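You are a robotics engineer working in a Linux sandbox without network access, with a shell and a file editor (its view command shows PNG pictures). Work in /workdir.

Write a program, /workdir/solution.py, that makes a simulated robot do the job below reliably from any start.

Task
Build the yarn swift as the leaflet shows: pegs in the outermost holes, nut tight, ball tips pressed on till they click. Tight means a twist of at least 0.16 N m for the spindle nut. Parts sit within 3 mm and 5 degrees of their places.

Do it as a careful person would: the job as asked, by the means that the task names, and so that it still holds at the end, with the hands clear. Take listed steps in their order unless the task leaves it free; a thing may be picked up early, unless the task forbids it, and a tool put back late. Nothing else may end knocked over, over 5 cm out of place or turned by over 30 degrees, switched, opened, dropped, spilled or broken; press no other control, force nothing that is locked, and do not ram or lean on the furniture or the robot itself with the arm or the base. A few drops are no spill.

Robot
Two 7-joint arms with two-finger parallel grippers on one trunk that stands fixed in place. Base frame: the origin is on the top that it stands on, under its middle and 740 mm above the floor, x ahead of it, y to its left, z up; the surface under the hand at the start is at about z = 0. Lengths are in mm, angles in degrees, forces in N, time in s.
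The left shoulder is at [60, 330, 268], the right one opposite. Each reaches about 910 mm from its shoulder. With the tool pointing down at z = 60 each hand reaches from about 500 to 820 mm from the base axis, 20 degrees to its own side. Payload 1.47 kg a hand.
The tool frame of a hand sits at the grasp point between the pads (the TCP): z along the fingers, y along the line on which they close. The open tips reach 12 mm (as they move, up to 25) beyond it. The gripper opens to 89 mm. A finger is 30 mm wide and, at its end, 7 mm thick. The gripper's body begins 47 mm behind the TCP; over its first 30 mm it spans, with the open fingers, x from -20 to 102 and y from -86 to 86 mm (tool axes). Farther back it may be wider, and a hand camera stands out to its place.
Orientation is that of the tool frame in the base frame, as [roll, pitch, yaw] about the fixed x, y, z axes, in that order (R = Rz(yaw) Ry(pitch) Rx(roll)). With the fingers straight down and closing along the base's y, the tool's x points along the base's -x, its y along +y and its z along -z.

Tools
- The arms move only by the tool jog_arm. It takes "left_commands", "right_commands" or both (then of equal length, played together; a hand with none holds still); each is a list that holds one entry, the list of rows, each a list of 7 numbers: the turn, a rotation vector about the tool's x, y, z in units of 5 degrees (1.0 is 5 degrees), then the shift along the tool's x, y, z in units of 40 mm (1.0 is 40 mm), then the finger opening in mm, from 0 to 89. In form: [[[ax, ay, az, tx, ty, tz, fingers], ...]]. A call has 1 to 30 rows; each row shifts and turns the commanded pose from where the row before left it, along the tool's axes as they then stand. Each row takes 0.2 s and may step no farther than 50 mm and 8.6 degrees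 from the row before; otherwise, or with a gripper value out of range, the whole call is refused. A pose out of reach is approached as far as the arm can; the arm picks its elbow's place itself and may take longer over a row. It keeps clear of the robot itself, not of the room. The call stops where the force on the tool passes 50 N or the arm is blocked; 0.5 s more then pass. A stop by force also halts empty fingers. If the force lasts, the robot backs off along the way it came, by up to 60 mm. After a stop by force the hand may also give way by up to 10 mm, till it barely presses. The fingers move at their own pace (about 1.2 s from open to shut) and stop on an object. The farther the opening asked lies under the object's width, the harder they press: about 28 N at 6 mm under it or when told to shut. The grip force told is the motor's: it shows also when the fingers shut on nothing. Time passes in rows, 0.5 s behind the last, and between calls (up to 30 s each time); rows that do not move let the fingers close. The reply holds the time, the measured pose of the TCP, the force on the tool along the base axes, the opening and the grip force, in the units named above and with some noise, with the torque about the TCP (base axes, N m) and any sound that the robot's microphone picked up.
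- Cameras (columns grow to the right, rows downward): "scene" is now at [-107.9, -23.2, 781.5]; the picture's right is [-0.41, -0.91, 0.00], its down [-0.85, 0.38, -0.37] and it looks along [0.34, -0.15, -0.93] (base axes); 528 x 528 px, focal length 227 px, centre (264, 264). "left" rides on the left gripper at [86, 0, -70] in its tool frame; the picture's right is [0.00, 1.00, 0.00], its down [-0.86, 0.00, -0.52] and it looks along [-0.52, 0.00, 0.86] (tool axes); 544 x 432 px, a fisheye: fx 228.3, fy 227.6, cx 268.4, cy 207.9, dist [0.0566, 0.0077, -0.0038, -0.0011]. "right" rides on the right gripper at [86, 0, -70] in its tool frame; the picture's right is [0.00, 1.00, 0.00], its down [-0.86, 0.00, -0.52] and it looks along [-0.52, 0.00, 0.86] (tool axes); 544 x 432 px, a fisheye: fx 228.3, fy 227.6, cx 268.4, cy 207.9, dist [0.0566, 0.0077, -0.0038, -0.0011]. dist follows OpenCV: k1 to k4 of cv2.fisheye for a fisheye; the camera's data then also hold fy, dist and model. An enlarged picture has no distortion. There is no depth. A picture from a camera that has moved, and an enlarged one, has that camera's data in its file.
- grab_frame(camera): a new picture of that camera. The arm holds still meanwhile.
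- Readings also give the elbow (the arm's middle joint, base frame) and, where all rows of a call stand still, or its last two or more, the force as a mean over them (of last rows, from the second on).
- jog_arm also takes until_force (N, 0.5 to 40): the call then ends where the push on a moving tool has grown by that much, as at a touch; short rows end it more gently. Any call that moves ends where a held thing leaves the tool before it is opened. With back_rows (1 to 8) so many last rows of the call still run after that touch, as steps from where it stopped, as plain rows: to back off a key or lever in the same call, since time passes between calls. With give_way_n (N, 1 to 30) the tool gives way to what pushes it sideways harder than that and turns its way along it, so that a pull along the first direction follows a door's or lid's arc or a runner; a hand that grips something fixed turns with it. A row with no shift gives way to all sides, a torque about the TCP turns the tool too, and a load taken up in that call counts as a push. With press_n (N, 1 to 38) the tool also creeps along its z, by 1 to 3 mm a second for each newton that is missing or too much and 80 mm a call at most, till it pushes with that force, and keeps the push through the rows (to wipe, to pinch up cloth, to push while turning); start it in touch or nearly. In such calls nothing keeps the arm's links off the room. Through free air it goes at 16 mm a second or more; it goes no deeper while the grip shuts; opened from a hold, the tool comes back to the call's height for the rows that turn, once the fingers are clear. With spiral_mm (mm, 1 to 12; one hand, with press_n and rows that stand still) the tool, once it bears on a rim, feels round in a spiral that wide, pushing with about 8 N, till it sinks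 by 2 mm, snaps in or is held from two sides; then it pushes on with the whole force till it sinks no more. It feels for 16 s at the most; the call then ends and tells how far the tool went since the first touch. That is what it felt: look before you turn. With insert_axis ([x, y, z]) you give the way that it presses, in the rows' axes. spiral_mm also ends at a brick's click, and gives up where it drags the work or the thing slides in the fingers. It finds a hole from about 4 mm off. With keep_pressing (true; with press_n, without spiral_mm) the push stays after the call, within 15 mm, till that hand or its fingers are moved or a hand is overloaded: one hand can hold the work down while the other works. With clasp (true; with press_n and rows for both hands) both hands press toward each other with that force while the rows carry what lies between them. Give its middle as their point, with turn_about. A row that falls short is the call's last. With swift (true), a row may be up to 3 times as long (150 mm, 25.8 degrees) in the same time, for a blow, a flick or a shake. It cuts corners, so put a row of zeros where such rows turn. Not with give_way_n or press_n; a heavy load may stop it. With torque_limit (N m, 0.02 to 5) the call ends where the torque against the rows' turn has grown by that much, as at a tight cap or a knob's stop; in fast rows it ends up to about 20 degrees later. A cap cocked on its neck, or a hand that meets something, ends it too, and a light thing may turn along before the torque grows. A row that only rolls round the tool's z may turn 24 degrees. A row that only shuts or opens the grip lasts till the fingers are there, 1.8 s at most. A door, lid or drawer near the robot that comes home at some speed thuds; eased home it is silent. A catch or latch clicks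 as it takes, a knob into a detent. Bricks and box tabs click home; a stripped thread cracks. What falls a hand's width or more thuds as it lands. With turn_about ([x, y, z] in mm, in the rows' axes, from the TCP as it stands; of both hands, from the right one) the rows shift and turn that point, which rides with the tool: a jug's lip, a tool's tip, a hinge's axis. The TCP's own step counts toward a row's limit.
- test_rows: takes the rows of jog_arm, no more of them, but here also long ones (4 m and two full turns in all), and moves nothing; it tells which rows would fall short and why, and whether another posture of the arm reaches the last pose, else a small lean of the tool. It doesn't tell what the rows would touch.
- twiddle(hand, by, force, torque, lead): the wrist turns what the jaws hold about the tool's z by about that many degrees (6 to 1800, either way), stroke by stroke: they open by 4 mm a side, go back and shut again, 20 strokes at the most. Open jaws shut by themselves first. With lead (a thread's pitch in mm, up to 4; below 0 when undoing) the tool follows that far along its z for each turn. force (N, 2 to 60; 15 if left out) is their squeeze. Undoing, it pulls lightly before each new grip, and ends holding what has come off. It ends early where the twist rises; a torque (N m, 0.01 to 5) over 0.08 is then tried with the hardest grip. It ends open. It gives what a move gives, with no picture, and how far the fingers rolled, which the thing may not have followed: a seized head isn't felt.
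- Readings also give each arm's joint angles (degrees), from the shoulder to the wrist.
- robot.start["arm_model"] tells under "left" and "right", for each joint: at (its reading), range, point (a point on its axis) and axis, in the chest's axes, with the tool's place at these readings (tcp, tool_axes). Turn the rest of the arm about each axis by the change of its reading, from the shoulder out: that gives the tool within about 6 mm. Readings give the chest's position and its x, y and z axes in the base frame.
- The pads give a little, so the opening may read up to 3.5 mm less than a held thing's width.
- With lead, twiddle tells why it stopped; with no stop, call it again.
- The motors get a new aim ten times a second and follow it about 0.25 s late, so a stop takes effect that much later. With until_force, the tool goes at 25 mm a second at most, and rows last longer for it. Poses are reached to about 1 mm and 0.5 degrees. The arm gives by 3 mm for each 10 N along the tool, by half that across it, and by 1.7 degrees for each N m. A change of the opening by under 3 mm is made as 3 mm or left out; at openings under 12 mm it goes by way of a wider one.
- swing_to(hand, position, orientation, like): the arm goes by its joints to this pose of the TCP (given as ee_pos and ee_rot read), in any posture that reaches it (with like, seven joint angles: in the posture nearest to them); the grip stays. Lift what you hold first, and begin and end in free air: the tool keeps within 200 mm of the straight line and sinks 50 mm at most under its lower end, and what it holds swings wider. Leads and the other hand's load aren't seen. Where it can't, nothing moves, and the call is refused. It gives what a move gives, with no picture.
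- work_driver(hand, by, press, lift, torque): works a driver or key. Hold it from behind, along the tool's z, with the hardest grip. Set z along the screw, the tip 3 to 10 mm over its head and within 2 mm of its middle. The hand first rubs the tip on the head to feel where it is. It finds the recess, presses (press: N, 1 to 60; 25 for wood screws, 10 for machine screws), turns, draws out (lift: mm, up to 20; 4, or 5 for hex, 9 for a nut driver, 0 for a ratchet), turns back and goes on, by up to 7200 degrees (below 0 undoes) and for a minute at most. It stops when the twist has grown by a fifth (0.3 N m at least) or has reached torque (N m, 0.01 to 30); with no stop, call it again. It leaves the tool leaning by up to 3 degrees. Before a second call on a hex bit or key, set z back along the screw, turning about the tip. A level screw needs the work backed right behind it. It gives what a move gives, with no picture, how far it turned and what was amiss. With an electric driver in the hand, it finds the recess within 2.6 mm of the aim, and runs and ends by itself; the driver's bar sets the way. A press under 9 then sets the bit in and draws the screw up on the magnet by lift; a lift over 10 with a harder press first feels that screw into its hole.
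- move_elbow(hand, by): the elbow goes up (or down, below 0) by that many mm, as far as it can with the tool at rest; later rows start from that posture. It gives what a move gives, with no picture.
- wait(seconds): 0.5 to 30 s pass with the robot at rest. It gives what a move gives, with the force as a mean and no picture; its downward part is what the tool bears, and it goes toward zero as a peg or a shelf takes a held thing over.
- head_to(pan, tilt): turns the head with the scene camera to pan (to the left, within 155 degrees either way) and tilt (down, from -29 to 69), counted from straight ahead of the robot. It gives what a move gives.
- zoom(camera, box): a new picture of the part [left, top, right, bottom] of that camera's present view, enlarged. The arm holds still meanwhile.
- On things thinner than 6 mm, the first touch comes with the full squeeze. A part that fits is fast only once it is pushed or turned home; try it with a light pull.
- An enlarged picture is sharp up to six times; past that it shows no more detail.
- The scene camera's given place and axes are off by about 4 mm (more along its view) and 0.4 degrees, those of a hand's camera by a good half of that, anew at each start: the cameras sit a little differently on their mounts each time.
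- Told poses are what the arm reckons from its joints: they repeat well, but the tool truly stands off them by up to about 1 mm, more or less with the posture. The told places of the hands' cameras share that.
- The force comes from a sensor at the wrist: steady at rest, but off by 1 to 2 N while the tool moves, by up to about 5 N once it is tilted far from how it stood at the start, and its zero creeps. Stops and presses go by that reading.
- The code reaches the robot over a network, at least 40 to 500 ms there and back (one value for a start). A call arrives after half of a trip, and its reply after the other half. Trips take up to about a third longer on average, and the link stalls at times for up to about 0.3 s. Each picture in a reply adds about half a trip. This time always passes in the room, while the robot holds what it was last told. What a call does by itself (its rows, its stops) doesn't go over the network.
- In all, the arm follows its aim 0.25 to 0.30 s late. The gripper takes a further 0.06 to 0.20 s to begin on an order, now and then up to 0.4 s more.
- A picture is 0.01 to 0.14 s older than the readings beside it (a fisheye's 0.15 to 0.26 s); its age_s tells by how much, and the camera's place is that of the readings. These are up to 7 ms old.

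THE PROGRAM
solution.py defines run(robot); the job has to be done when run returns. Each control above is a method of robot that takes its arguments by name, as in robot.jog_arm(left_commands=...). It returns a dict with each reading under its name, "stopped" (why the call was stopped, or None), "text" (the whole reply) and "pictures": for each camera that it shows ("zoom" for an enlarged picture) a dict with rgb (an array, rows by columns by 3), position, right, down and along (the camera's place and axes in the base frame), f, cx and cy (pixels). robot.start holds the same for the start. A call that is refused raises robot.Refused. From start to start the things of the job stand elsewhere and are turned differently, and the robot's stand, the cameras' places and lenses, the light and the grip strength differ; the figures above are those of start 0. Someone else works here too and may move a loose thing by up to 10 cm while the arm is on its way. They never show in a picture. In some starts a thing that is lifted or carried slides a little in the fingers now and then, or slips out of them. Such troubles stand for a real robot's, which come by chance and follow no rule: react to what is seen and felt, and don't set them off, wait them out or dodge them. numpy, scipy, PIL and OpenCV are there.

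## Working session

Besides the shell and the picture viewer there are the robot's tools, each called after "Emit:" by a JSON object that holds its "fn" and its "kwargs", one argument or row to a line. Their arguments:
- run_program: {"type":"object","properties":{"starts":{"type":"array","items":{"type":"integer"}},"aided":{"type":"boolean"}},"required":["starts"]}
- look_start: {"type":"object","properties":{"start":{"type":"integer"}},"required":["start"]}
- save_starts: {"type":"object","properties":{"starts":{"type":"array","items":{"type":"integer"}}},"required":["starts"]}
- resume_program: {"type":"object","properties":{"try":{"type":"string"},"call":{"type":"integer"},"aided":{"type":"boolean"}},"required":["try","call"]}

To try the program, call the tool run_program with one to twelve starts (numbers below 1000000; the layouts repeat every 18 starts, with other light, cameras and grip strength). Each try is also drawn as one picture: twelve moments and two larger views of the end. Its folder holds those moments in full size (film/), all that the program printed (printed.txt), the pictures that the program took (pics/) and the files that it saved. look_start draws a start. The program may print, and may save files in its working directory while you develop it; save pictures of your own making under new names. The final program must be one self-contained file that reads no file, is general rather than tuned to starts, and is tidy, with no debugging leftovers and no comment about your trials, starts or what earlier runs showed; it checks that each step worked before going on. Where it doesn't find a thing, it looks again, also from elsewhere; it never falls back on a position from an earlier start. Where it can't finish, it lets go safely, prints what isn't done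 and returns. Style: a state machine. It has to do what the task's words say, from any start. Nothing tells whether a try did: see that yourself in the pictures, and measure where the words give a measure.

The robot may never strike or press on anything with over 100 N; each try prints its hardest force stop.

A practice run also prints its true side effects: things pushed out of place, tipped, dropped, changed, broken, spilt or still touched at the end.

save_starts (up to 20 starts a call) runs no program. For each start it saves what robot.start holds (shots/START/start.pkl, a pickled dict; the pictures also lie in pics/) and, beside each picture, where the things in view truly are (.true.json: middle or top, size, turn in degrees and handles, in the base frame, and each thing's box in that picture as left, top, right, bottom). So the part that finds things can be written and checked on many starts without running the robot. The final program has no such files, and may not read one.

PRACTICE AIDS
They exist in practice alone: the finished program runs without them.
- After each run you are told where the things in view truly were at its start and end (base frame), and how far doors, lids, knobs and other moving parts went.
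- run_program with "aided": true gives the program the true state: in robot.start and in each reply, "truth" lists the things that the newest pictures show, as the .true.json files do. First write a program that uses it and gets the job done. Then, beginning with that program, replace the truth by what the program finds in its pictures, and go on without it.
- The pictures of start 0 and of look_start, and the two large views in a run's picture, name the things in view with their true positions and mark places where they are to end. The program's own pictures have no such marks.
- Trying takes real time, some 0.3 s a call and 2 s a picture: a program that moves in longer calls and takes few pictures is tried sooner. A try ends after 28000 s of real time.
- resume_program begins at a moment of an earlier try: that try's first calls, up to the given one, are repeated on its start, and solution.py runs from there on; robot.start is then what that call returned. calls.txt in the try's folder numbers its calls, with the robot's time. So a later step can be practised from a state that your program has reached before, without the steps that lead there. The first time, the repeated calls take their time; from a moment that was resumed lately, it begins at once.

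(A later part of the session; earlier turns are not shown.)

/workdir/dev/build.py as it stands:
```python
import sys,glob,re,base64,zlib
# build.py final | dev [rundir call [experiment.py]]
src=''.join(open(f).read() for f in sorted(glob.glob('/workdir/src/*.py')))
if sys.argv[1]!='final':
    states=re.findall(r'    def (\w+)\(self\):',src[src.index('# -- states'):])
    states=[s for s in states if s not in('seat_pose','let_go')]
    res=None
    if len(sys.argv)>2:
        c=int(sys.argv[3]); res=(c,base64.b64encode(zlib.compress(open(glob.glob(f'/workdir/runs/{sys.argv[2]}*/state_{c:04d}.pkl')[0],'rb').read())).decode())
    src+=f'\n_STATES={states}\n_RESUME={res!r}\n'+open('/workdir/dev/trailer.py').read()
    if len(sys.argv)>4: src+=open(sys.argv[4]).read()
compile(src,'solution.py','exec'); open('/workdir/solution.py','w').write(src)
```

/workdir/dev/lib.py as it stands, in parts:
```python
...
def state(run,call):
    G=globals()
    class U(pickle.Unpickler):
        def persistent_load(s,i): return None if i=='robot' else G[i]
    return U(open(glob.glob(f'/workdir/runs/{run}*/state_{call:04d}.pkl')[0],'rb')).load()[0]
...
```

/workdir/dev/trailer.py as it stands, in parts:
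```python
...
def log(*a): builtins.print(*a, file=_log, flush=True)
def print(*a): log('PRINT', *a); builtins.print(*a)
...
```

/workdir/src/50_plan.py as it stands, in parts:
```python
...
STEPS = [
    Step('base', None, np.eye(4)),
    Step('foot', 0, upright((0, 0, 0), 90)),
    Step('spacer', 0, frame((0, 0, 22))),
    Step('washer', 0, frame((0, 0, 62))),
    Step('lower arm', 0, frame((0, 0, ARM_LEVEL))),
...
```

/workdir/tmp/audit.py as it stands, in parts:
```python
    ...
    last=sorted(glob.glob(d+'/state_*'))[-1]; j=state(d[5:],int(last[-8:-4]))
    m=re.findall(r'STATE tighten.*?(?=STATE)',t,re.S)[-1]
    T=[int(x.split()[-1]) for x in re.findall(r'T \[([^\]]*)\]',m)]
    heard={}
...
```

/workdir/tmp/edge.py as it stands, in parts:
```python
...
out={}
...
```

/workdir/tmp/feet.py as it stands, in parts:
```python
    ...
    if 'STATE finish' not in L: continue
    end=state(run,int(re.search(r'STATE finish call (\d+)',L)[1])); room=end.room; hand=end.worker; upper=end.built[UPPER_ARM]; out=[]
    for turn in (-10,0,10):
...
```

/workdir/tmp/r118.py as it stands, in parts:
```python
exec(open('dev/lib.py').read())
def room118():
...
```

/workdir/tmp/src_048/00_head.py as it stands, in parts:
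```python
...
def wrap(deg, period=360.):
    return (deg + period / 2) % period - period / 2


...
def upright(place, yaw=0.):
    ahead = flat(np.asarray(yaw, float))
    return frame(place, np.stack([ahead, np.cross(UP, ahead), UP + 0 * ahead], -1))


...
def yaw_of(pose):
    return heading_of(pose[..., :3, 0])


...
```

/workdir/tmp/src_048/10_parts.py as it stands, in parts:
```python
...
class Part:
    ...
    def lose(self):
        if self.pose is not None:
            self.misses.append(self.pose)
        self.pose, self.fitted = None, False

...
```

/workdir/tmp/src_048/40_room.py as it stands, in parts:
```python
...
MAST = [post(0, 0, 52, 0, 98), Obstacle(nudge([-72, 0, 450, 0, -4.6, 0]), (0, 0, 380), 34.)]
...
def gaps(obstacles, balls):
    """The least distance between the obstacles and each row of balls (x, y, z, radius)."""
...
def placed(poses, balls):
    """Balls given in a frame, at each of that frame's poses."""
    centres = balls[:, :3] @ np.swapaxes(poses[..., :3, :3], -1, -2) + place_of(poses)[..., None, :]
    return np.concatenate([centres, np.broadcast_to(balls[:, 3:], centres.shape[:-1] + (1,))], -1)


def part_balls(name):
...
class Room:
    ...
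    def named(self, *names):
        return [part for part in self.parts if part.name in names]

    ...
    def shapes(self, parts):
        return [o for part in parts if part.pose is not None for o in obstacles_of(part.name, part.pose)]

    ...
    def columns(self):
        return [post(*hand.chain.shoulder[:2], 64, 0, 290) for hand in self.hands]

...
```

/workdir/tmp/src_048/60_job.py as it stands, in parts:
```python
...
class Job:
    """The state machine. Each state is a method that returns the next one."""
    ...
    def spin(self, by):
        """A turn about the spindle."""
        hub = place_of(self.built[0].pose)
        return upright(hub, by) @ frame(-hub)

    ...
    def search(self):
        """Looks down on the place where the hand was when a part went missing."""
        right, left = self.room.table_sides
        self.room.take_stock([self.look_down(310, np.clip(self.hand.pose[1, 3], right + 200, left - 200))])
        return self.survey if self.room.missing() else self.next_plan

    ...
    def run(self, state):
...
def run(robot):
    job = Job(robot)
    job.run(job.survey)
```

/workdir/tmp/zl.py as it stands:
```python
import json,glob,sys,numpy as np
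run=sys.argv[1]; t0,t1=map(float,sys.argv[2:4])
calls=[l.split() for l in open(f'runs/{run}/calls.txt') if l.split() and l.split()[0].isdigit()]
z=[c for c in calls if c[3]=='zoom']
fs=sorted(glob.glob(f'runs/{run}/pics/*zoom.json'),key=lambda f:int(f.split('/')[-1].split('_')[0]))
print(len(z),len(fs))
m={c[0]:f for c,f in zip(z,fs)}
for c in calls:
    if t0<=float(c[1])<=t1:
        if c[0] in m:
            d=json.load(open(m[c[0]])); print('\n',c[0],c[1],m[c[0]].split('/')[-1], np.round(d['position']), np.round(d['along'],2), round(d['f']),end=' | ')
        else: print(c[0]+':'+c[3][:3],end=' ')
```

```bash
cd /workdir; grep "STATE choose" runs/051_start118/log.txt | head -8; grep "mount" runs/051_start118/log.txt | head -3; cat > tmp/e.py <<'E'

def experiment(job, name):
    rd = job.hands[0].readings
    rd.update({k: v for k, v in job.hands[0].robot.start.items() if k != 'pictures'})
    for h in job.hands:
        h.aim, h.opening, h.trail, h.load = h.pose, h.width, [], None
    job.parked = {'right'}
    job.site = upright((323, 194, 0), -54)
    for step, part in zip(STEPS, job.built):
        part.pose = job.site if step.on is None else job.built[step.on].pose @ step.place
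    w, = [p for p in job.room.named('washer') if not p.fitted]
    w.lose(); w.pose = upright((107, -250, 0))
    job.troubles, job.part = 1, None
    tick = Job.tick_off
    def tick_off(self):
        r = tick(self)
        return self.finish if len(self.built) >= 7 else r
    Job.tick_off = tick_off
    job.run(job.measure_swift)
E
c=$(grep "STATE choose.*built 6" runs/051_start118/log.txt | head -1 | awk '{print $4}'); echo $c; python3 dev/build.py dev 051_start118 $c tmp/e.py
```

```text
STATE choose call 13 built 0 
STATE choose call 40 built 1 base
STATE choose call 72 built 2 foot
STATE choose call 103 built 3 spacer
STATE choose call 127 built 4 washer
STATE choose call 157 built 5 lower arm
STATE choose call 189 built 6 upper arm
STATE choose call 210 built 6 washer
  fit 6 fit_mount sup 0.97 n 306 at [319.8 192.5   4.1] d [3.2 2.  4.1] [0. 0. 0.]
  fit 7 fit_mount sup 0.86 n 366 at [324.1 193.2   3.5] d [-0.7  4.   3.5] [ 0.   0.  -0.1]
  fit 8 fit_mount sup 0.89 n 357 at [321.8 196.4   3.6] d [-0.8  0.1  3.6] [ 0.   0.  -0.2]
189
```

Emit:
{"fn": "resume_program", "kwargs": {
  "try": "049_start118",
  "call": 209
}}

```text
start 118: the program ran to its end; ended at 486 s after 101 calls; force stops 0; side effects: none; picture: runs/052_start118/film.png
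truly, at the start (base frame, mm): 
truly, at the end (base frame, mm): swift base middle [324.0, 194.0, 58.0], turned -54.0 degrees; cross foot middle [323.0, 194.0, 11.0], turned 36.0 degrees; spacer column middle [323.0, 194.0, 42.0], turned -70.0 degrees; bearing ring middle [324.0, 194.0, 92.0], turned 108.0 degrees; swift arm middle [324.0, 193.0, 79.0], turned -54.0 degrees; swift arm middle [323.0, 194.0, 79.0], turned 35.0 degrees; yarn peg middle [204.0, -34.0, 64.0], turned -87.0 degrees; yarn peg middle [258.0, -32.0, 64.0], turned -87.0 degrees; yarn peg middle [313.0, -29.0, 64.0], turned -87.0 degrees; yarn peg middle [368.0, -27.0, 64.0], turned -87.0 degrees; spindle nut middle [41.0, -123.0, 8.0], turned -21.0 degrees; ball tip middle [128.0, -93.0, 12.0], turned 22.0 degrees; ball tip middle [169.0, -201.0, 12.0], turned 0.0 degrees; ball tip middle [209.0, -136.0, 12.0], turned -9.0 degrees; ball tip middle [273.0, -107.0, 12.0], turned 13.0 degrees
the right hand was stopped: fell short
The yarn swift is built.
```

```bash
cd /workdir; python3 dev/build.py final; rm -rf tmp/src_051; cp -r src tmp/src_051; cat > tmp/t.py <<'E'
exec(open('dev/lib.py').read())
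import re
for d in sorted(glob.glob('runs/048_*')+glob.glob('runs/051_*')):
    run=d[5:]; log=open(d+'/log.txt').read()
    c0=int(re.search(r'STATE choose call (\d+) built 7',log)[1]); c1=int(re.search(r'STATE finish call (\d+)',log)[1])
    c2=int(re.search(r'STATE square_cross call (\d+) built 8',log)[1])
    a,b,c=state(run,c0),state(run,c1),state(run,c2)
    t=log[log.index('STATE tighten'):]; t=t[:t.index('STATE check')]
    tw=[int(x.split()[-1]) for x in re.findall(r' T \[([^\]]*)\]',t)][3:-1]
    lf=b.room.shapes(b.room.named('leaflet'))
    g=lambda j,by:gaps(MAST+j.room.columns()+lf,np.vstack([placed(j.spin(by)@p.pose,part_balls(p.name)) for p in j.cross])).round()
    print(run,'feet turn %.1f'%wrap(yaw_of(b.built[0].pose)-yaw_of(a.built[0].pose)),'cross turn at nut %.1f'%wrap(yaw_of(c.built[5].pose)-yaw_of(a.built[5].pose)),'end askew %.1f'%wrap(yaw_of(b.built[5].pose)-yaw_of(b.built[0].pose),90),tw,'gap',g(b,0),g(b,-6))
E
python3 tmp/t.py
```

```text
048_start100 feet turn 7.1 cross turn at nut -1.7 end askew -1.2 [22, 30] gap 34.0 22.0
048_start101 feet turn 3.0 cross turn at nut 1.3 end askew -2.1 [14, 17, 20] gap 20.0 25.0
048_start102 feet turn 2.6 cross turn at nut 0.4 end askew -0.3 [22, 24] gap 38.0 16.0
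048_start103 feet turn -2.3 cross turn at nut -6.6 end askew 1.0 [17, 14, 12, 4, 10, 18, 23] gap 14.0 7.0
048_start104 feet turn -6.1 cross turn at nut -6.5 end askew 0.5 [9, 3, 14, 17, 19, 20, 24] gap 11.0 3.0
048_start105 feet turn -1.0 cross turn at nut -0.5 end askew -0.1 [19, 22, 26] gap 22.0 9.0
048_start106 feet turn 2.9 cross turn at nut 0.3 end askew -0.8 [16, 19, 21, 26] gap 30.0 36.0
048_start107 feet turn 4.6 cross turn at nut 1.1 end askew -2.0 [27] gap 15.0 6.0
048_start108 feet turn 4.0 cross turn at nut -1.9 end askew -2.2 [20, 23, 27] gap 26.0 39.0
048_start109 feet turn 5.0 cross turn at nut -2.1 end askew 1.2 [20, 25] gap 6.0 19.0
048_start110 feet turn 2.7 cross turn at nut -1.9 end askew -1.1 [25] gap 19.0 34.0
048_start111 feet turn 3.7 cross turn at nut -1.4 end askew -1.1 [28] gap 36.0 36.0
051_start118 feet turn 4.3 cross turn at nut 0.3 end askew -0.2 [26] gap 28.0 16.0
051_start120 feet turn 8.6 cross turn at nut 1.7 end askew -2.0 [27] gap 30.0 26.0
051_start124 feet turn 2.3 cross turn at nut -1.6 end askew -2.1 [21, 30] gap 31.0 37.0
051_start125 feet turn -7.5 cross turn at nut -1.1 end askew 4.9 [22, 23] gap 5.0 -4.0
051_start126 feet turn -3.6 cross turn at nut -3.3 end askew 1.1 [19, 18, 18, 16, 15, 11, 3, 17, 22, 25] gap 35.0 47.0
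051_start127 feet turn 1.1 cross turn at nut -3.7 end askew 1.7 [23] gap 30.0 37.0
051_start128 feet turn 7.6 cross turn at nut 1.5 end askew -1.4 [28] gap 7.0 21.0
051_start129 feet turn -1.2 cross turn at nut -0.7 end askew 0.1 [22, 26] gap 38.0 19.0
051_start130 feet turn -0.2 cross turn at nut -4.7 end askew -0.9 [18, 24] gap 17.0 21.0
051_start131 feet turn 1.9 cross turn at nut -3.5 end askew -2.5 [25] gap 72.0 59.0
051_start132 feet turn -0.5 cross turn at nut -0.6 end askew -0.7 [21, 24] gap 36.0 24.0
051_start133 feet turn 7.7 cross turn at nut 2.5 end askew -0.3 [3, 7, 14, 23, 26] gap 14.0 19.0
```

```bash
cd /workdir; python3 - <<'E'
import glob,re
for d in sorted(glob.glob('runs/0[2-5]*')):
    if d[5:8] not in ('029','033','036','037','042','048','051'): continue
    try: L=open(d+'/log.txt').read().split('\n')
    except: continue
    st=''; out=[]
    for l in L:
        if l.startswith('STATE'): st=l
        if l.startswith('TROUBLE'):
            m=re.match(r'STATE (\w+) call \d+ built (\d+) ?(.*)',st)
            k='SLIP' if 'left the' in l else l[8:40]
            out.append(f'{m[1]}/{m[2]}/{m[3]}:{k}')
    if out: print(d[5:], 'OK' if any('is built' in l for l in L) else 'FAIL', ' | '.join(out[:3]), len(out))
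E
```

```text
029_start1 FAIL approach/3/washer:swing_to was refused: it found n | pick/3/washer:the left hand was stopped: fell  | bring/3/washer:swing_to was refused: it found n 7
029_start16 FAIL bring/0/base:SLIP | survey/0/:the base was not found | approach/0/base:the base is not where it was see 7
029_start2 FAIL pick/1/foot:SLIP | pick/1/foot:SLIP | pick/3/washer:the fingers did not close on the 11
029_start3 FAIL approach/0/base:the base is not where it was see | approach/0/base:the base is not where it was see | approach/0/base:the base is not where it was see 11
033_start19 OK pick/5/upper arm:SLIP | bring/6/washer:SLIP 2
033_start20 FAIL press_home/13/ball:the ball does not go home | check/13/ball:the ball is not in its place | push_in/13/ball:the ball has caught on an edge 7
033_start21 FAIL pick/7/nut:SLIP | approach/7/nut:the nut is not where it was seen | search/7/:swing_to was refused: it found n 7
033_start24 FAIL push_in/8/peg:the peg has caught on an edge | push_in/8/peg:the peg has caught on an edge | push_in/8/peg:the peg has caught on an edge 11
033_start29 OK pick/6/washer:the fingers did not close on the 1
033_start30 FAIL pick/1/foot:SLIP | push_in/9/peg:the peg has caught on an edge | press_home/10/peg:the peg does not go home 9
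033_start31 FAIL pick/2/spacer:the fingers did not close on the | push_in/8/peg:the peg has caught on an edge | push_in/8/peg:the peg has caught on an edge 8
033_start34 FAIL pick/3/washer:the fingers did not close on the | tighten/7/nut:the nut does not get tight | pick/8/peg:the peg is not in the fingers as 10
033_start35 OK thread_on/1/foot:the foot did not go over the spi | thread_on/1/foot:the foot did not go over the spi | pick/2/spacer:the fingers did not close on the 4
036_start36 OK bring/14/ball:SLIP 1
036_start38 OK press_home/14/ball:the ball does not go home | check/14/ball:the ball is not in its place 2
036_start39 OK pick/0/base:SLIP 1
036_start42 OK pick/1/foot:SLIP | bring/1/foot:the foot is not in the fingers a | pick/1/foot:the right hand was stopped: stop 3
036_start43 OK pick/2/spacer:SLIP | bring/14/ball:SLIP | pick/14/ball:the fingers did not close on the 3
036_start45 FAIL bring/6/washer:SLIP | choose/6/:the washer cannot be brought to  | choose/6/:the washer cannot be brought to  10
036_start48 FAIL approach/0/base:the base is not where it was see | approach/0/base:the base is not where it was see | approach/0/base:the base is not where it was see 5
036_start49 OK bring/5/upper arm:SLIP | bring/8/peg:the place for the peg is not whe | press_home/12/ball:the ball does not go home 5
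036_start51 OK thread_on/3/washer:the washer did not go down to it | thread_on/3/washer:the washer did not go down to it 2
036_start53 OK bring/7/nut:SLIP | bring/7/nut:SLIP 2
037_start54 FAIL pick/1/foot:the right hand was stopped: stop | choose/1/:the foot cannot be brought to it | choose/1/:the foot cannot be brought to it 10
037_start55 OK pick/6/washer:the fingers did not close on the | pick/8/peg:the peg is not in the fingers as 2
037_start56 OK pick/2/spacer:SLIP | thread_on/6/washer:the washer did not go down to it 2
037_start58 OK thread_on/6/washer:the washer did not go down to it | screw_down/7/nut:the nut does not run down | bring/12/ball:SLIP 3
037_start60 FAIL thread_on/1/foot:the foot did not go down to its  | thread_on/4/lower arm:the lower arm did not go over th | bring/4/lower arm:the lower arm is not in the fing 11
037_start63 OK pick/1/foot:SLIP | thread_on/1/foot:the foot did not go down to its  | thread_on/4/lower arm:the lower arm did not go down to 5
037_start64 FAIL pick/6/washer:the fingers did not close on the | pick/6/washer:the fingers did not close on the | pick/6/washer:SLIP 10
037_start65 FAIL thread_on/2/spacer:the spacer did not go down to it | bring/2/spacer:the spacer is not in the fingers | bring/2/spacer:SLIP 10
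042_start88 OK approach/12/ball:the ball is not where it was see 1
042_start89 OK pick/1/foot:the fingers did not close on the | slide_home/2/spacer:SLIP | retake/2/spacer:the spacer is not seen on the sp 5
042_start90 OK pick/12/ball:the fingers did not close on the | press_home/13/ball:the ball does not go home 2
042_start91 OK pick/1/foot:the left hand was stopped: stopp | pick/8/peg:the peg is not in the fingers as 2
042_start92 OK screw_down/7/nut:the nut does not run down 1
042_start95 OK pick/2/spacer:the fingers did not close on the 1
042_start96 OK bring/1/foot:SLIP 1
042_start98 OK pick/4/lower arm:SLIP | approach/15/ball:the ball is not where it was see 2
042_start99 OK press_home/12/ball:the ball does not go home 1
048_start102 OK bring/1/foot:SLIP 1
048_start103 OK pick/7/nut:SLIP 1
048_start104 OK pick/3/washer:the fingers did not close on the 1
048_start105 OK approach/13/ball:the ball is not where it was see 1
048_start106 OK pick/13/ball:the fingers did not close on the 1
048_start107 OK pick/2/spacer:the fingers did not close on the 1
048_start109 OK bring/5/upper arm:SLIP 1
048_start111 OK pick/2/spacer:the fingers did not close on the 1
051_start125 OK pick/7/nut:SLIP 1
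051_start126 OK approach/14/ball:the ball is not where it was see 1
051_start129 OK pick/12/ball:the fingers did not close on the 1
051_start131 OK pick/2/spacer:SLIP | pick/6/washer:SLIP | pick/6/washer:the fingers did not close on the 3
```

```bash
cd /workdir; python3 dev/build.py final; awk 'length>120' solution.py | wc -l; python3 tmp/unused.py; tail -5 solution.py; md5sum solution.py
```

```text
0
unused top run
unused local edges eye 169
unused local edges eye 182
unused local edges eye 192
unused local edges eye 701
['        trials = fine + [*seeds[i], yaws[scores[:, i].argmax()]]', '        rates = rate(trials[:, :2], trials[:, 2])', '        x, y, yaw = trials[rates >= rates.max() * .97].mean(0)', '    def score(trial):', '        trace = Trace(picture, solids, trial)']


def run(robot):
    job = Job(robot)
    job.run(job.survey)
d7c78fdcb408e2b310873cbc155d29d9  solution.py
```

Emit:
{"fn": "run_program", "kwargs": {
  "starts": [134,135,136,137,138,139,140,141,142,143,144,145]
}}

```text
start 134: the program ran to its end; ended at 1349 s after 738 calls; force stops 0; side effects: none; picture: runs/053_start134/film.png
truly, at the start (base frame, mm): 
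truly, at the end (base frame, mm): swift base middle [284.0, 331.0, 58.0], turned -128.0 degrees; cross foot middle [283.0, 331.0, 11.0], turned -38.0 degrees; spacer column middle [284.0, 331.0, 42.0], turned -53.0 degrees; bearing ring middle [284.0, 330.0, 92.0], turned -19.0 degrees; bearing ring middle [284.0, 331.0, 66.0], turned -38.0 degrees; swift arm middle [284.0, 331.0, 79.0], turned 51.0 degrees; swift arm middle [285.0, 331.0, 79.0], turned -39.0 degrees; yarn peg middle [129.0, 457.0, 130.0], turned 48.0 degrees; yarn peg middle [440.0, 206.0, 130.0], turned -40.0 degrees; yarn peg middle [159.0, 175.0, 130.0], turned -83.0 degrees; yarn peg middle [409.0, 487.0, 130.0], turned -10.0 degrees; spindle nut middle [284.0, 331.0, 105.0], turned 56.0 degrees; ball tip middle [439.0, 206.0, 189.0], turned 12.0 degrees; ball tip middle [130.0, 457.0, 190.0], turned 101.0 degrees; ball tip middle [409.0, 487.0, 189.0], turned 51.0 degrees; ball tip middle [159.0, 175.0, 189.0], turned -9.0 degrees
the fingers did not close on the ball
The yarn swift is built.

start 135: the program ran to its end; ended at 1516 s after 778 calls; force stops 0; side effects: none; picture: runs/053_start135/film.png
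truly, at the start (base frame, mm): 
truly, at the end (base frame, mm): swift base middle [297.0, 330.0, 58.0], turned -129.0 degrees; cross foot middle [296.0, 330.0, 11.0], turned 141.0 degrees; spacer column middle [297.0, 330.0, 42.0], turned -59.0 degrees; bearing ring middle [297.0, 329.0, 92.0], turned 0.0 degrees; swift arm middle [297.0, 330.0, 79.0], turned 50.0 degrees; swift arm middle [297.0, 330.0, 79.0], turned -40.0 degrees; yarn peg middle [144.0, 459.0, 130.0], turned 20.0 degrees; yarn peg middle [450.0, 202.0, 130.0], turned -55.0 degrees; yarn peg middle [425.0, 484.0, 130.0], turned -25.0 degrees; yarn peg middle [170.0, 176.0, 130.0], turned -99.0 degrees; spindle nut middle [297.0, 330.0, 105.0], turned 77.0 degrees; ball tip middle [144.0, 459.0, 189.0], turned 166.0 degrees; ball tip middle [450.0, 202.0, 189.0], turned 59.0 degrees; ball tip middle [170.0, 176.0, 189.0], turned 29.0 degrees; ball tip middle [425.0, 484.0, 189.0], turned 114.0 degrees
the upper arm is not in the fingers as it was taken
the left arm was stopped: stopped (left hand): the held thing left the tool; the commanded pose is now the measured one
The yarn swift is built.

start 136: the program ran to its end; ended at 1515 s after 747 calls; force stops 0; side effects: none; picture: runs/053_start136/film.png
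truly, at the start (base frame, mm): 
truly, at the end (base frame, mm): swift base middle [319.0, 204.0, 58.0], turned -144.0 degrees; cross foot middle [319.0, 205.0, 11.0], turned -54.0 degrees; spacer column middle [319.0, 205.0, 42.0], turned -70.0 degrees; bearing ring middle [320.0, 204.0, 92.0], turned 55.0 degrees; swift arm middle [319.0, 205.0, 79.0], turned 36.0 degrees; swift arm middle [320.0, 205.0, 79.0], turned -54.0 degrees; yarn peg middle [201.0, 366.0, 130.0], turned -9.0 degrees; yarn peg middle [438.0, 44.0, 130.0], turned -70.0 degrees; yarn peg middle [158.0, 87.0, 130.0], turned -100.0 degrees; yarn peg middle [481.0, 323.0, 130.0], turned -38.0 degrees; spindle nut middle [319.0, 204.0, 105.0], turned 52.0 degrees; ball tip middle [480.0, 322.0, 189.0], turned 103.0 degrees; ball tip middle [202.0, 366.0, 190.0], turned 22.0 degrees; ball tip middle [158.0, 87.0, 189.0], turned -4.0 degrees; ball tip middle [438.0, 45.0, 189.0], turned 31.0 degrees
The yarn swift is built.

start 137: the program ran to its end; ended at 388 s after 249 calls; force stops 0; side effects: none; picture: runs/053_start137/film.png
truly, at the start (base frame, mm): 
truly, at the end (base frame, mm): 
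the left arm was stopped: stopped (left hand): the held thing left the tool; the commanded pose is now the measured one
the spacer was not found
the spacer was not found
the spacer was not found
the spacer was not found
the spacer was not found
the spacer was not found
the spacer was not found
the spacer was not found
the spacer was not found
the spacer was not found
the spacer was not found
Not done: spacer, washer, lower arm, upper arm, washer, nut, peg, peg, peg, peg, ball, ball, ball, ball

start 138: the program ran to its end; ended at 1194 s after 728 calls; force stops 0; side effects: none; picture: runs/053_start138/film.png
truly, at the start (base frame, mm): 
truly, at the end (base frame, mm): swift base middle [259.0, -119.0, 58.0], turned -153.0 degrees; cross foot middle [259.0, -120.0, 11.0], turned 117.0 degrees; spacer column middle [259.0, -120.0, 42.0], turned 30.0 degrees; bearing ring middle [259.0, -119.0, 92.0], turned 60.0 degrees; swift arm middle [260.0, -119.0, 79.0], turned 26.0 degrees; swift arm middle [260.0, -119.0, 79.0], turned 117.0 degrees; yarn peg middle [351.0, -297.0, 130.0], turned -3.0 degrees; yarn peg middle [169.0, 59.0, 130.0], turned 58.0 degrees; yarn peg middle [80.0, -207.0, 130.0], turned 57.0 degrees; yarn peg middle [439.0, -31.0, 130.0], turned 3.0 degrees; spindle nut middle [259.0, -119.0, 105.0], turned 169.0 degrees; ball tip middle [80.0, -207.0, 190.0], turned -171.0 degrees; ball tip middle [351.0, -297.0, 189.0], turned 94.0 degrees; ball tip middle [438.0, -31.0, 189.0], turned 45.0 degrees; ball tip middle [169.0, 59.0, 189.0], turned 101.0 degrees
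The yarn swift is built.

start 139: the program ran to its end; ended at 1281 s after 735 calls; force stops 0; side effects: none; picture: runs/053_start139/film.png
truly, at the start (base frame, mm): 
truly, at the end (base frame, mm): swift base middle [268.0, 244.0, 58.0], turned -67.0 degrees; cross foot middle [267.0, 244.0, 11.0], turned 23.0 degrees; spacer column middle [267.0, 244.0, 42.0], turned -60.0 degrees; bearing ring middle [268.0, 244.0, 92.0], turned -176.0 degrees; bearing ring middle [267.0, 244.0, 66.0], turned -4.0 degrees; swift arm middle [268.0, 243.0, 79.0], turned -65.0 degrees; swift arm middle [268.0, 244.0, 79.0], turned 25.0 degrees; yarn peg middle [88.0, 158.0, 130.0], turned -80.0 degrees; yarn peg middle [448.0, 329.0, 130.0], turned -8.0 degrees; yarn peg middle [182.0, 424.0, 130.0], turned 26.0 degrees; yarn peg middle [354.0, 63.0, 130.0], turned -63.0 degrees; spindle nut middle [268.0, 244.0, 105.0], turned -13.0 degrees; ball tip middle [88.0, 158.0, 189.0], turned 21.0 degrees; ball tip middle [448.0, 329.0, 189.0], turned 93.0 degrees; ball tip middle [354.0, 63.0, 189.0], turned 15.0 degrees; ball tip middle [182.0, 424.0, 190.0], turned 137.0 degrees
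The yarn swift is built.

start 140: the program ran to its end; ended at 1211 s after 725 calls; force stops 0; side effects: none; picture: runs/053_start140/film.png
truly, at the start (base frame, mm): 
truly, at the end (base frame, mm): swift base middle [278.0, 275.0, 58.0], turned -50.0 degrees; cross foot middle [277.0, 275.0, 11.0], turned -140.0 degrees; spacer column middle [277.0, 275.0, 42.0], turned -35.0 degrees; bearing ring middle [278.0, 275.0, 66.0], turned -29.0 degrees; bearing ring middle [278.0, 276.0, 92.0], turned -35.0 degrees; swift arm middle [278.0, 276.0, 79.0], turned -52.0 degrees; swift arm middle [278.0, 275.0, 79.0], turned 39.0 degrees; yarn peg middle [123.0, 149.0, 130.0], turned -83.0 degrees; yarn peg middle [433.0, 402.0, 130.0], turned -7.0 degrees; yarn peg middle [156.0, 433.0, 130.0], turned 21.0 degrees; yarn peg middle [400.0, 118.0, 130.0], turned -67.0 degrees; spindle nut middle [278.0, 275.0, 105.0], turned 90.0 degrees; ball tip middle [156.0, 433.0, 190.0], turned 151.0 degrees; ball tip middle [400.0, 119.0, 190.0], turned 80.0 degrees; ball tip middle [123.0, 149.0, 189.0], turned 14.0 degrees; ball tip middle [433.0, 402.0, 189.0], turned 33.0 degrees
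The yarn swift is built.

start 141: the program ran to its end; ended at 1354 s after 741 calls; force stops 0; side effects: none; picture: runs/053_start141/film.png
truly, at the start (base frame, mm): 
truly, at the end (base frame, mm): swift base middle [280.0, -389.0, 58.0], turned -64.0 degrees; cross foot middle [280.0, -389.0, 11.0], turned 26.0 degrees; spacer column middle [280.0, -389.0, 42.0], turned -36.0 degrees; bearing ring middle [281.0, -389.0, 92.0], turned 15.0 degrees; swift arm middle [281.0, -390.0, 79.0], turned -65.0 degrees; swift arm middle [281.0, -390.0, 79.0], turned 26.0 degrees; yarn peg middle [101.0, -476.0, 130.0], turned -79.0 degrees; yarn peg middle [461.0, -304.0, 130.0], turned -20.0 degrees; yarn peg middle [195.0, -209.0, 130.0], turned 9.0 degrees; yarn peg middle [367.0, -570.0, 130.0], turned -80.0 degrees; spindle nut middle [280.0, -389.0, 105.0], turned 88.0 degrees; ball tip middle [101.0, -476.0, 189.0], turned 36.0 degrees; ball tip middle [461.0, -304.0, 189.0], turned 61.0 degrees; ball tip middle [367.0, -570.0, 189.0], turned 39.0 degrees; ball tip middle [195.0, -209.0, 189.0], turned 48.0 degrees
the right hand was stopped: stopped in row 6 (right hand): the held thing left the tool; the commanded pose is now the measured one
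The yarn swift is built.

start 142: the program ran to its end; ended at 1196 s after 751 calls; force stops 0; side effects: none; picture: runs/053_start142/film.png
truly, at the start (base frame, mm): 
truly, at the end (base frame, mm): swift base middle [277.0, -238.0, 58.0], turned -104.0 degrees; cross foot middle [276.0, -238.0, 11.0], turned -14.0 degrees; spacer column middle [277.0, -238.0, 42.0], turned -34.0 degrees; bearing ring middle [277.0, -239.0, 92.0], turned 60.0 degrees; bearing ring middle [277.0, -238.0, 66.0], turned 26.0 degrees; swift arm middle [277.0, -238.0, 79.0], turned 77.0 degrees; swift arm middle [277.0, -238.0, 79.0], turned -13.0 degrees; yarn peg middle [83.0, -191.0, 130.0], turned 53.0 degrees; yarn peg middle [471.0, -285.0, 130.0], turned -29.0 degrees; yarn peg middle [323.0, -44.0, 130.0], turned 1.0 degrees; yarn peg middle [231.0, -433.0, 130.0], turned -73.0 degrees; spindle nut middle [277.0, -238.0, 105.0], turned -180.0 degrees; ball tip middle [83.0, -192.0, 189.0], turned 160.0 degrees; ball tip middle [231.0, -433.0, 189.0], turned 21.0 degrees; ball tip middle [471.0, -285.0, 189.0], turned 84.0 degrees; ball tip middle [323.0, -45.0, 189.0], turned 85.0 degrees
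the fingers did not close on the washer
The yarn swift is built.

start 143: the program ran to its end; ended at 1582 s after 980 calls; force stops 0; side effects: none; picture: runs/053_start143/film.png
truly, at the start (base frame, mm): 
truly, at the end (base frame, mm): swift base middle [303.0, 207.0, 58.0], turned -50.0 degrees; cross foot middle [303.0, 207.0, 11.0], turned 40.0 degrees; spacer column middle [303.0, 207.0, 42.0], turned -72.0 degrees; bearing ring middle [303.0, 207.0, 92.0], turned -56.0 degrees; bearing ring middle [303.0, 207.0, 66.0], turned -38.0 degrees; swift arm middle [303.0, 206.0, 79.0], turned -52.0 degrees; swift arm middle [303.0, 206.0, 79.0], turned 39.0 degrees; yarn peg middle [458.0, 333.0, 130.0], turned 24.0 degrees; yarn peg middle [149.0, 80.0, 130.0], turned -66.0 degrees; yarn peg middle [180.0, 364.0, 130.0], turned 9.0 degrees; yarn peg middle [427.0, 49.0, 130.0], turned -52.0 degrees; spindle nut middle [303.0, 207.0, 105.0], turned -79.0 degrees; ball tip middle [180.0, 364.0, 189.0], turned 140.0 degrees; ball tip middle [149.0, 80.0, 189.0], turned 39.0 degrees; ball tip middle [427.0, 49.0, 189.0], turned 70.0 degrees; ball tip middle [458.0, 333.0, 189.0], turned 62.0 degrees
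the lower arm is not in the fingers as it was taken
the lower arm is not in the fingers as it was taken
the lower arm is not in the fingers as it was taken
the lower arm is not in the fingers as it was taken
the lower arm did not go down to its place
the lower arm is not in the fingers as it was taken
the lower arm did not go down to its place
the lower arm is not in the fingers as it was taken
the ball has caught on an edge
The yarn swift is built.

start 144: the program ran to its end; ended at 1349 s after 752 calls; force stops 0; side effects: none; picture: runs/053_start144/film.png
truly, at the start (base frame, mm): 
truly, at the end (base frame, mm): swift base middle [280.0, -217.0, 58.0], turned -18.0 degrees; cross foot middle [279.0, -217.0, 11.0], turned 72.0 degrees; spacer column middle [279.0, -217.0, 42.0], turned -54.0 degrees; bearing ring middle [280.0, -217.0, 92.0], turned 10.0 degrees; swift arm middle [280.0, -217.0, 79.0], turned -19.0 degrees; swift arm middle [280.0, -217.0, 79.0], turned 71.0 degrees; yarn peg middle [214.0, -405.0, 130.0], turned -36.0 degrees; yarn peg middle [346.0, -29.0, 130.0], turned 27.0 degrees; yarn peg middle [92.0, -151.0, 130.0], turned 42.0 degrees; yarn peg middle [468.0, -283.0, 130.0], turned -49.0 degrees; spindle nut middle [280.0, -217.0, 105.0], turned 135.0 degrees; ball tip middle [346.0, -29.0, 189.0], turned -180.0 degrees; ball tip middle [468.0, -283.0, 189.0], turned 103.0 degrees; ball tip middle [214.0, -405.0, 189.0], turned 52.0 degrees; ball tip middle [93.0, -152.0, 190.0], turned 123.0 degrees
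The yarn swift is built.

start 145: the program ran to its end; ended at 1621 s after 907 calls; force stops 0; side effects: none; picture: runs/053_start145/film.png
truly, at the start (base frame, mm): 
truly, at the end (base frame, mm): swift base middle [270.0, 361.0, 58.0], turned -31.0 degrees; cross foot middle [269.0, 361.0, 11.0], turned -121.0 degrees; spacer column middle [270.0, 361.0, 42.0], turned 17.0 degrees; bearing ring middle [270.0, 362.0, 92.0], turned -118.0 degrees; bearing ring middle [270.0, 361.0, 66.0], turned 20.0 degrees; swift arm middle [270.0, 361.0, 79.0], turned -32.0 degrees; swift arm middle [270.0, 361.0, 79.0], turned 59.0 degrees; yarn peg middle [166.0, 190.0, 130.0], turned -60.0 degrees; yarn peg middle [373.0, 532.0, 130.0], turned -1.0 degrees; yarn peg middle [439.0, 255.0, 130.0], turned -31.0 degrees; yarn peg middle [104.0, 469.0, 131.0], turned 41.0 degrees; spindle nut middle [270.0, 361.0, 105.0], turned -116.0 degrees; ball tip middle [373.0, 532.0, 189.0], turned 115.0 degrees; ball tip middle [107.0, 471.0, 191.0], turned 176.0 degrees; ball tip middle [439.0, 255.0, 189.0], turned 44.0 degrees; ball tip middle [166.0, 190.0, 189.0], turned 32.0 degrees
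the left hand was stopped: stopped in row 12 (left hand): the force on the tool changed by as much as was asked; the commanded pose now lies on the row's line, as far along as the tool got
the ball does not go home
the ball is not in its place
The yarn swift is built.
```

```bash
cd /workdir; md5sum solution.py; cp solution.py tmp/final_053.py; python3 tmp/zl.py 053_start137 100 220; echo; ls runs/053_start137/film
```

```text
d7c78fdcb408e2b310873cbc155d29d9  solution.py
72 72
52:swi 53:swi 
 54 103.0 067_zoom.json [358. 502. 241.] [-0.29 -0.43 -0.85] 780 | 
 55 103.3 068_zoom.json [358. 502. 241.] [-0.29 -0.43 -0.85] 340 | 56:jog 57:jog 58:jog 59:jog 60:jog 61:jog 62:jog 63:jog 64:jog 65:jog 
 66 127.5 083_zoom.json [358. 503. 235.] [-0.28 -0.44 -0.85] 1518 | 
 67 128.1 084_zoom.json [358. 503. 235.] [-0.28 -0.44 -0.85] 1169 | 68:swi 69:swi 70:jog 
 71 135.2 089_zoom.json [ 280. -285.  174.] [ 0.    0.68 -0.73] 1125 | 72:jog 73:jog 74:jog 75:jog 76:jog 77:jog 
 78 144.9 097_zoom.json [ 280. -284.  104.] [ 0.    0.69 -0.73] 727 | 79:jog 80:jog 81:swi 82:jog 83:jog 84:jog 85:swi 
 86 157.6 106_zoom.json [395.  44. 500.] [-0.51 -0.   -0.86] 290 | 87:swi 88:swi 89:swi 
 90 163.8 111_zoom.json [ 336. -219.  500.] [-0.52 -0.   -0.86] 290 | 91:swi 92:swi 93:swi 
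 94 169.9 116_zoom.json [336. 110. 500.] [-0.52 -0.   -0.86] 290 | 95:swi 96:swi 
 97 173.8 119_zoom.json [335. 450. 500.] [-0.52 -0.   -0.86] 290 | 98:swi 
 99 176.8 121_zoom.json [336. 780. 500.] [-0.51  0.   -0.86] 290 | 100:jog 101:jog 102:swi 
 103 181.4 126_zoom.json [395. 780. 499.] [-0.52  0.   -0.86] 290 | 104:swi 105:swi 
 106 186.4 129_zoom.json [466. -90. 501.] [-0.52  0.   -0.85] 290 | 107:swi 108:swi 109:swi 
 110 192.1 134_zoom.json [465. 200. 500.] [-0.52  0.   -0.86] 290 | 111:swi 
 112 195.1 136_zoom.json [466. 489. 500.] [-0.52 -0.   -0.86] 290 | 113:swi 
 114 197.3 138_zoom.json [465. 780. 500.] [-0.52 -0.   -0.86] 290 | 115:jog 116:jog 117:swi 
 118 201.2 143_zoom.json [396. 779. 499.] [-0.52 -0.   -0.86] 290 | 119:swi 120:swi 
 121 206.2 146_zoom.json [ 397. -159.  500.] [-0.52 -0.   -0.85] 290 | 122:swi 123:swi 
 124 211.2 149_zoom.json [396. 290. 499.] [-0.52  0.   -0.85] 290 | 125:swi 
 126 214.6 152_zoom.json [397. 739. 499.] [-0.52 -0.   -0.85] 290 | 127:jog 128:jog 129:swi 
 130 219.1 156_zoom.json [395. 740. 499.] [-0.52 -0.   -0.85] 290 | 
00_0s.png
01_36s.png
02_60s.png
03_81s.png
04_99s.png
05_127s.png
06_151s.png
07_190s.png
08_227s.png
09_269s.png
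10_332s.png
11_388s.png
```

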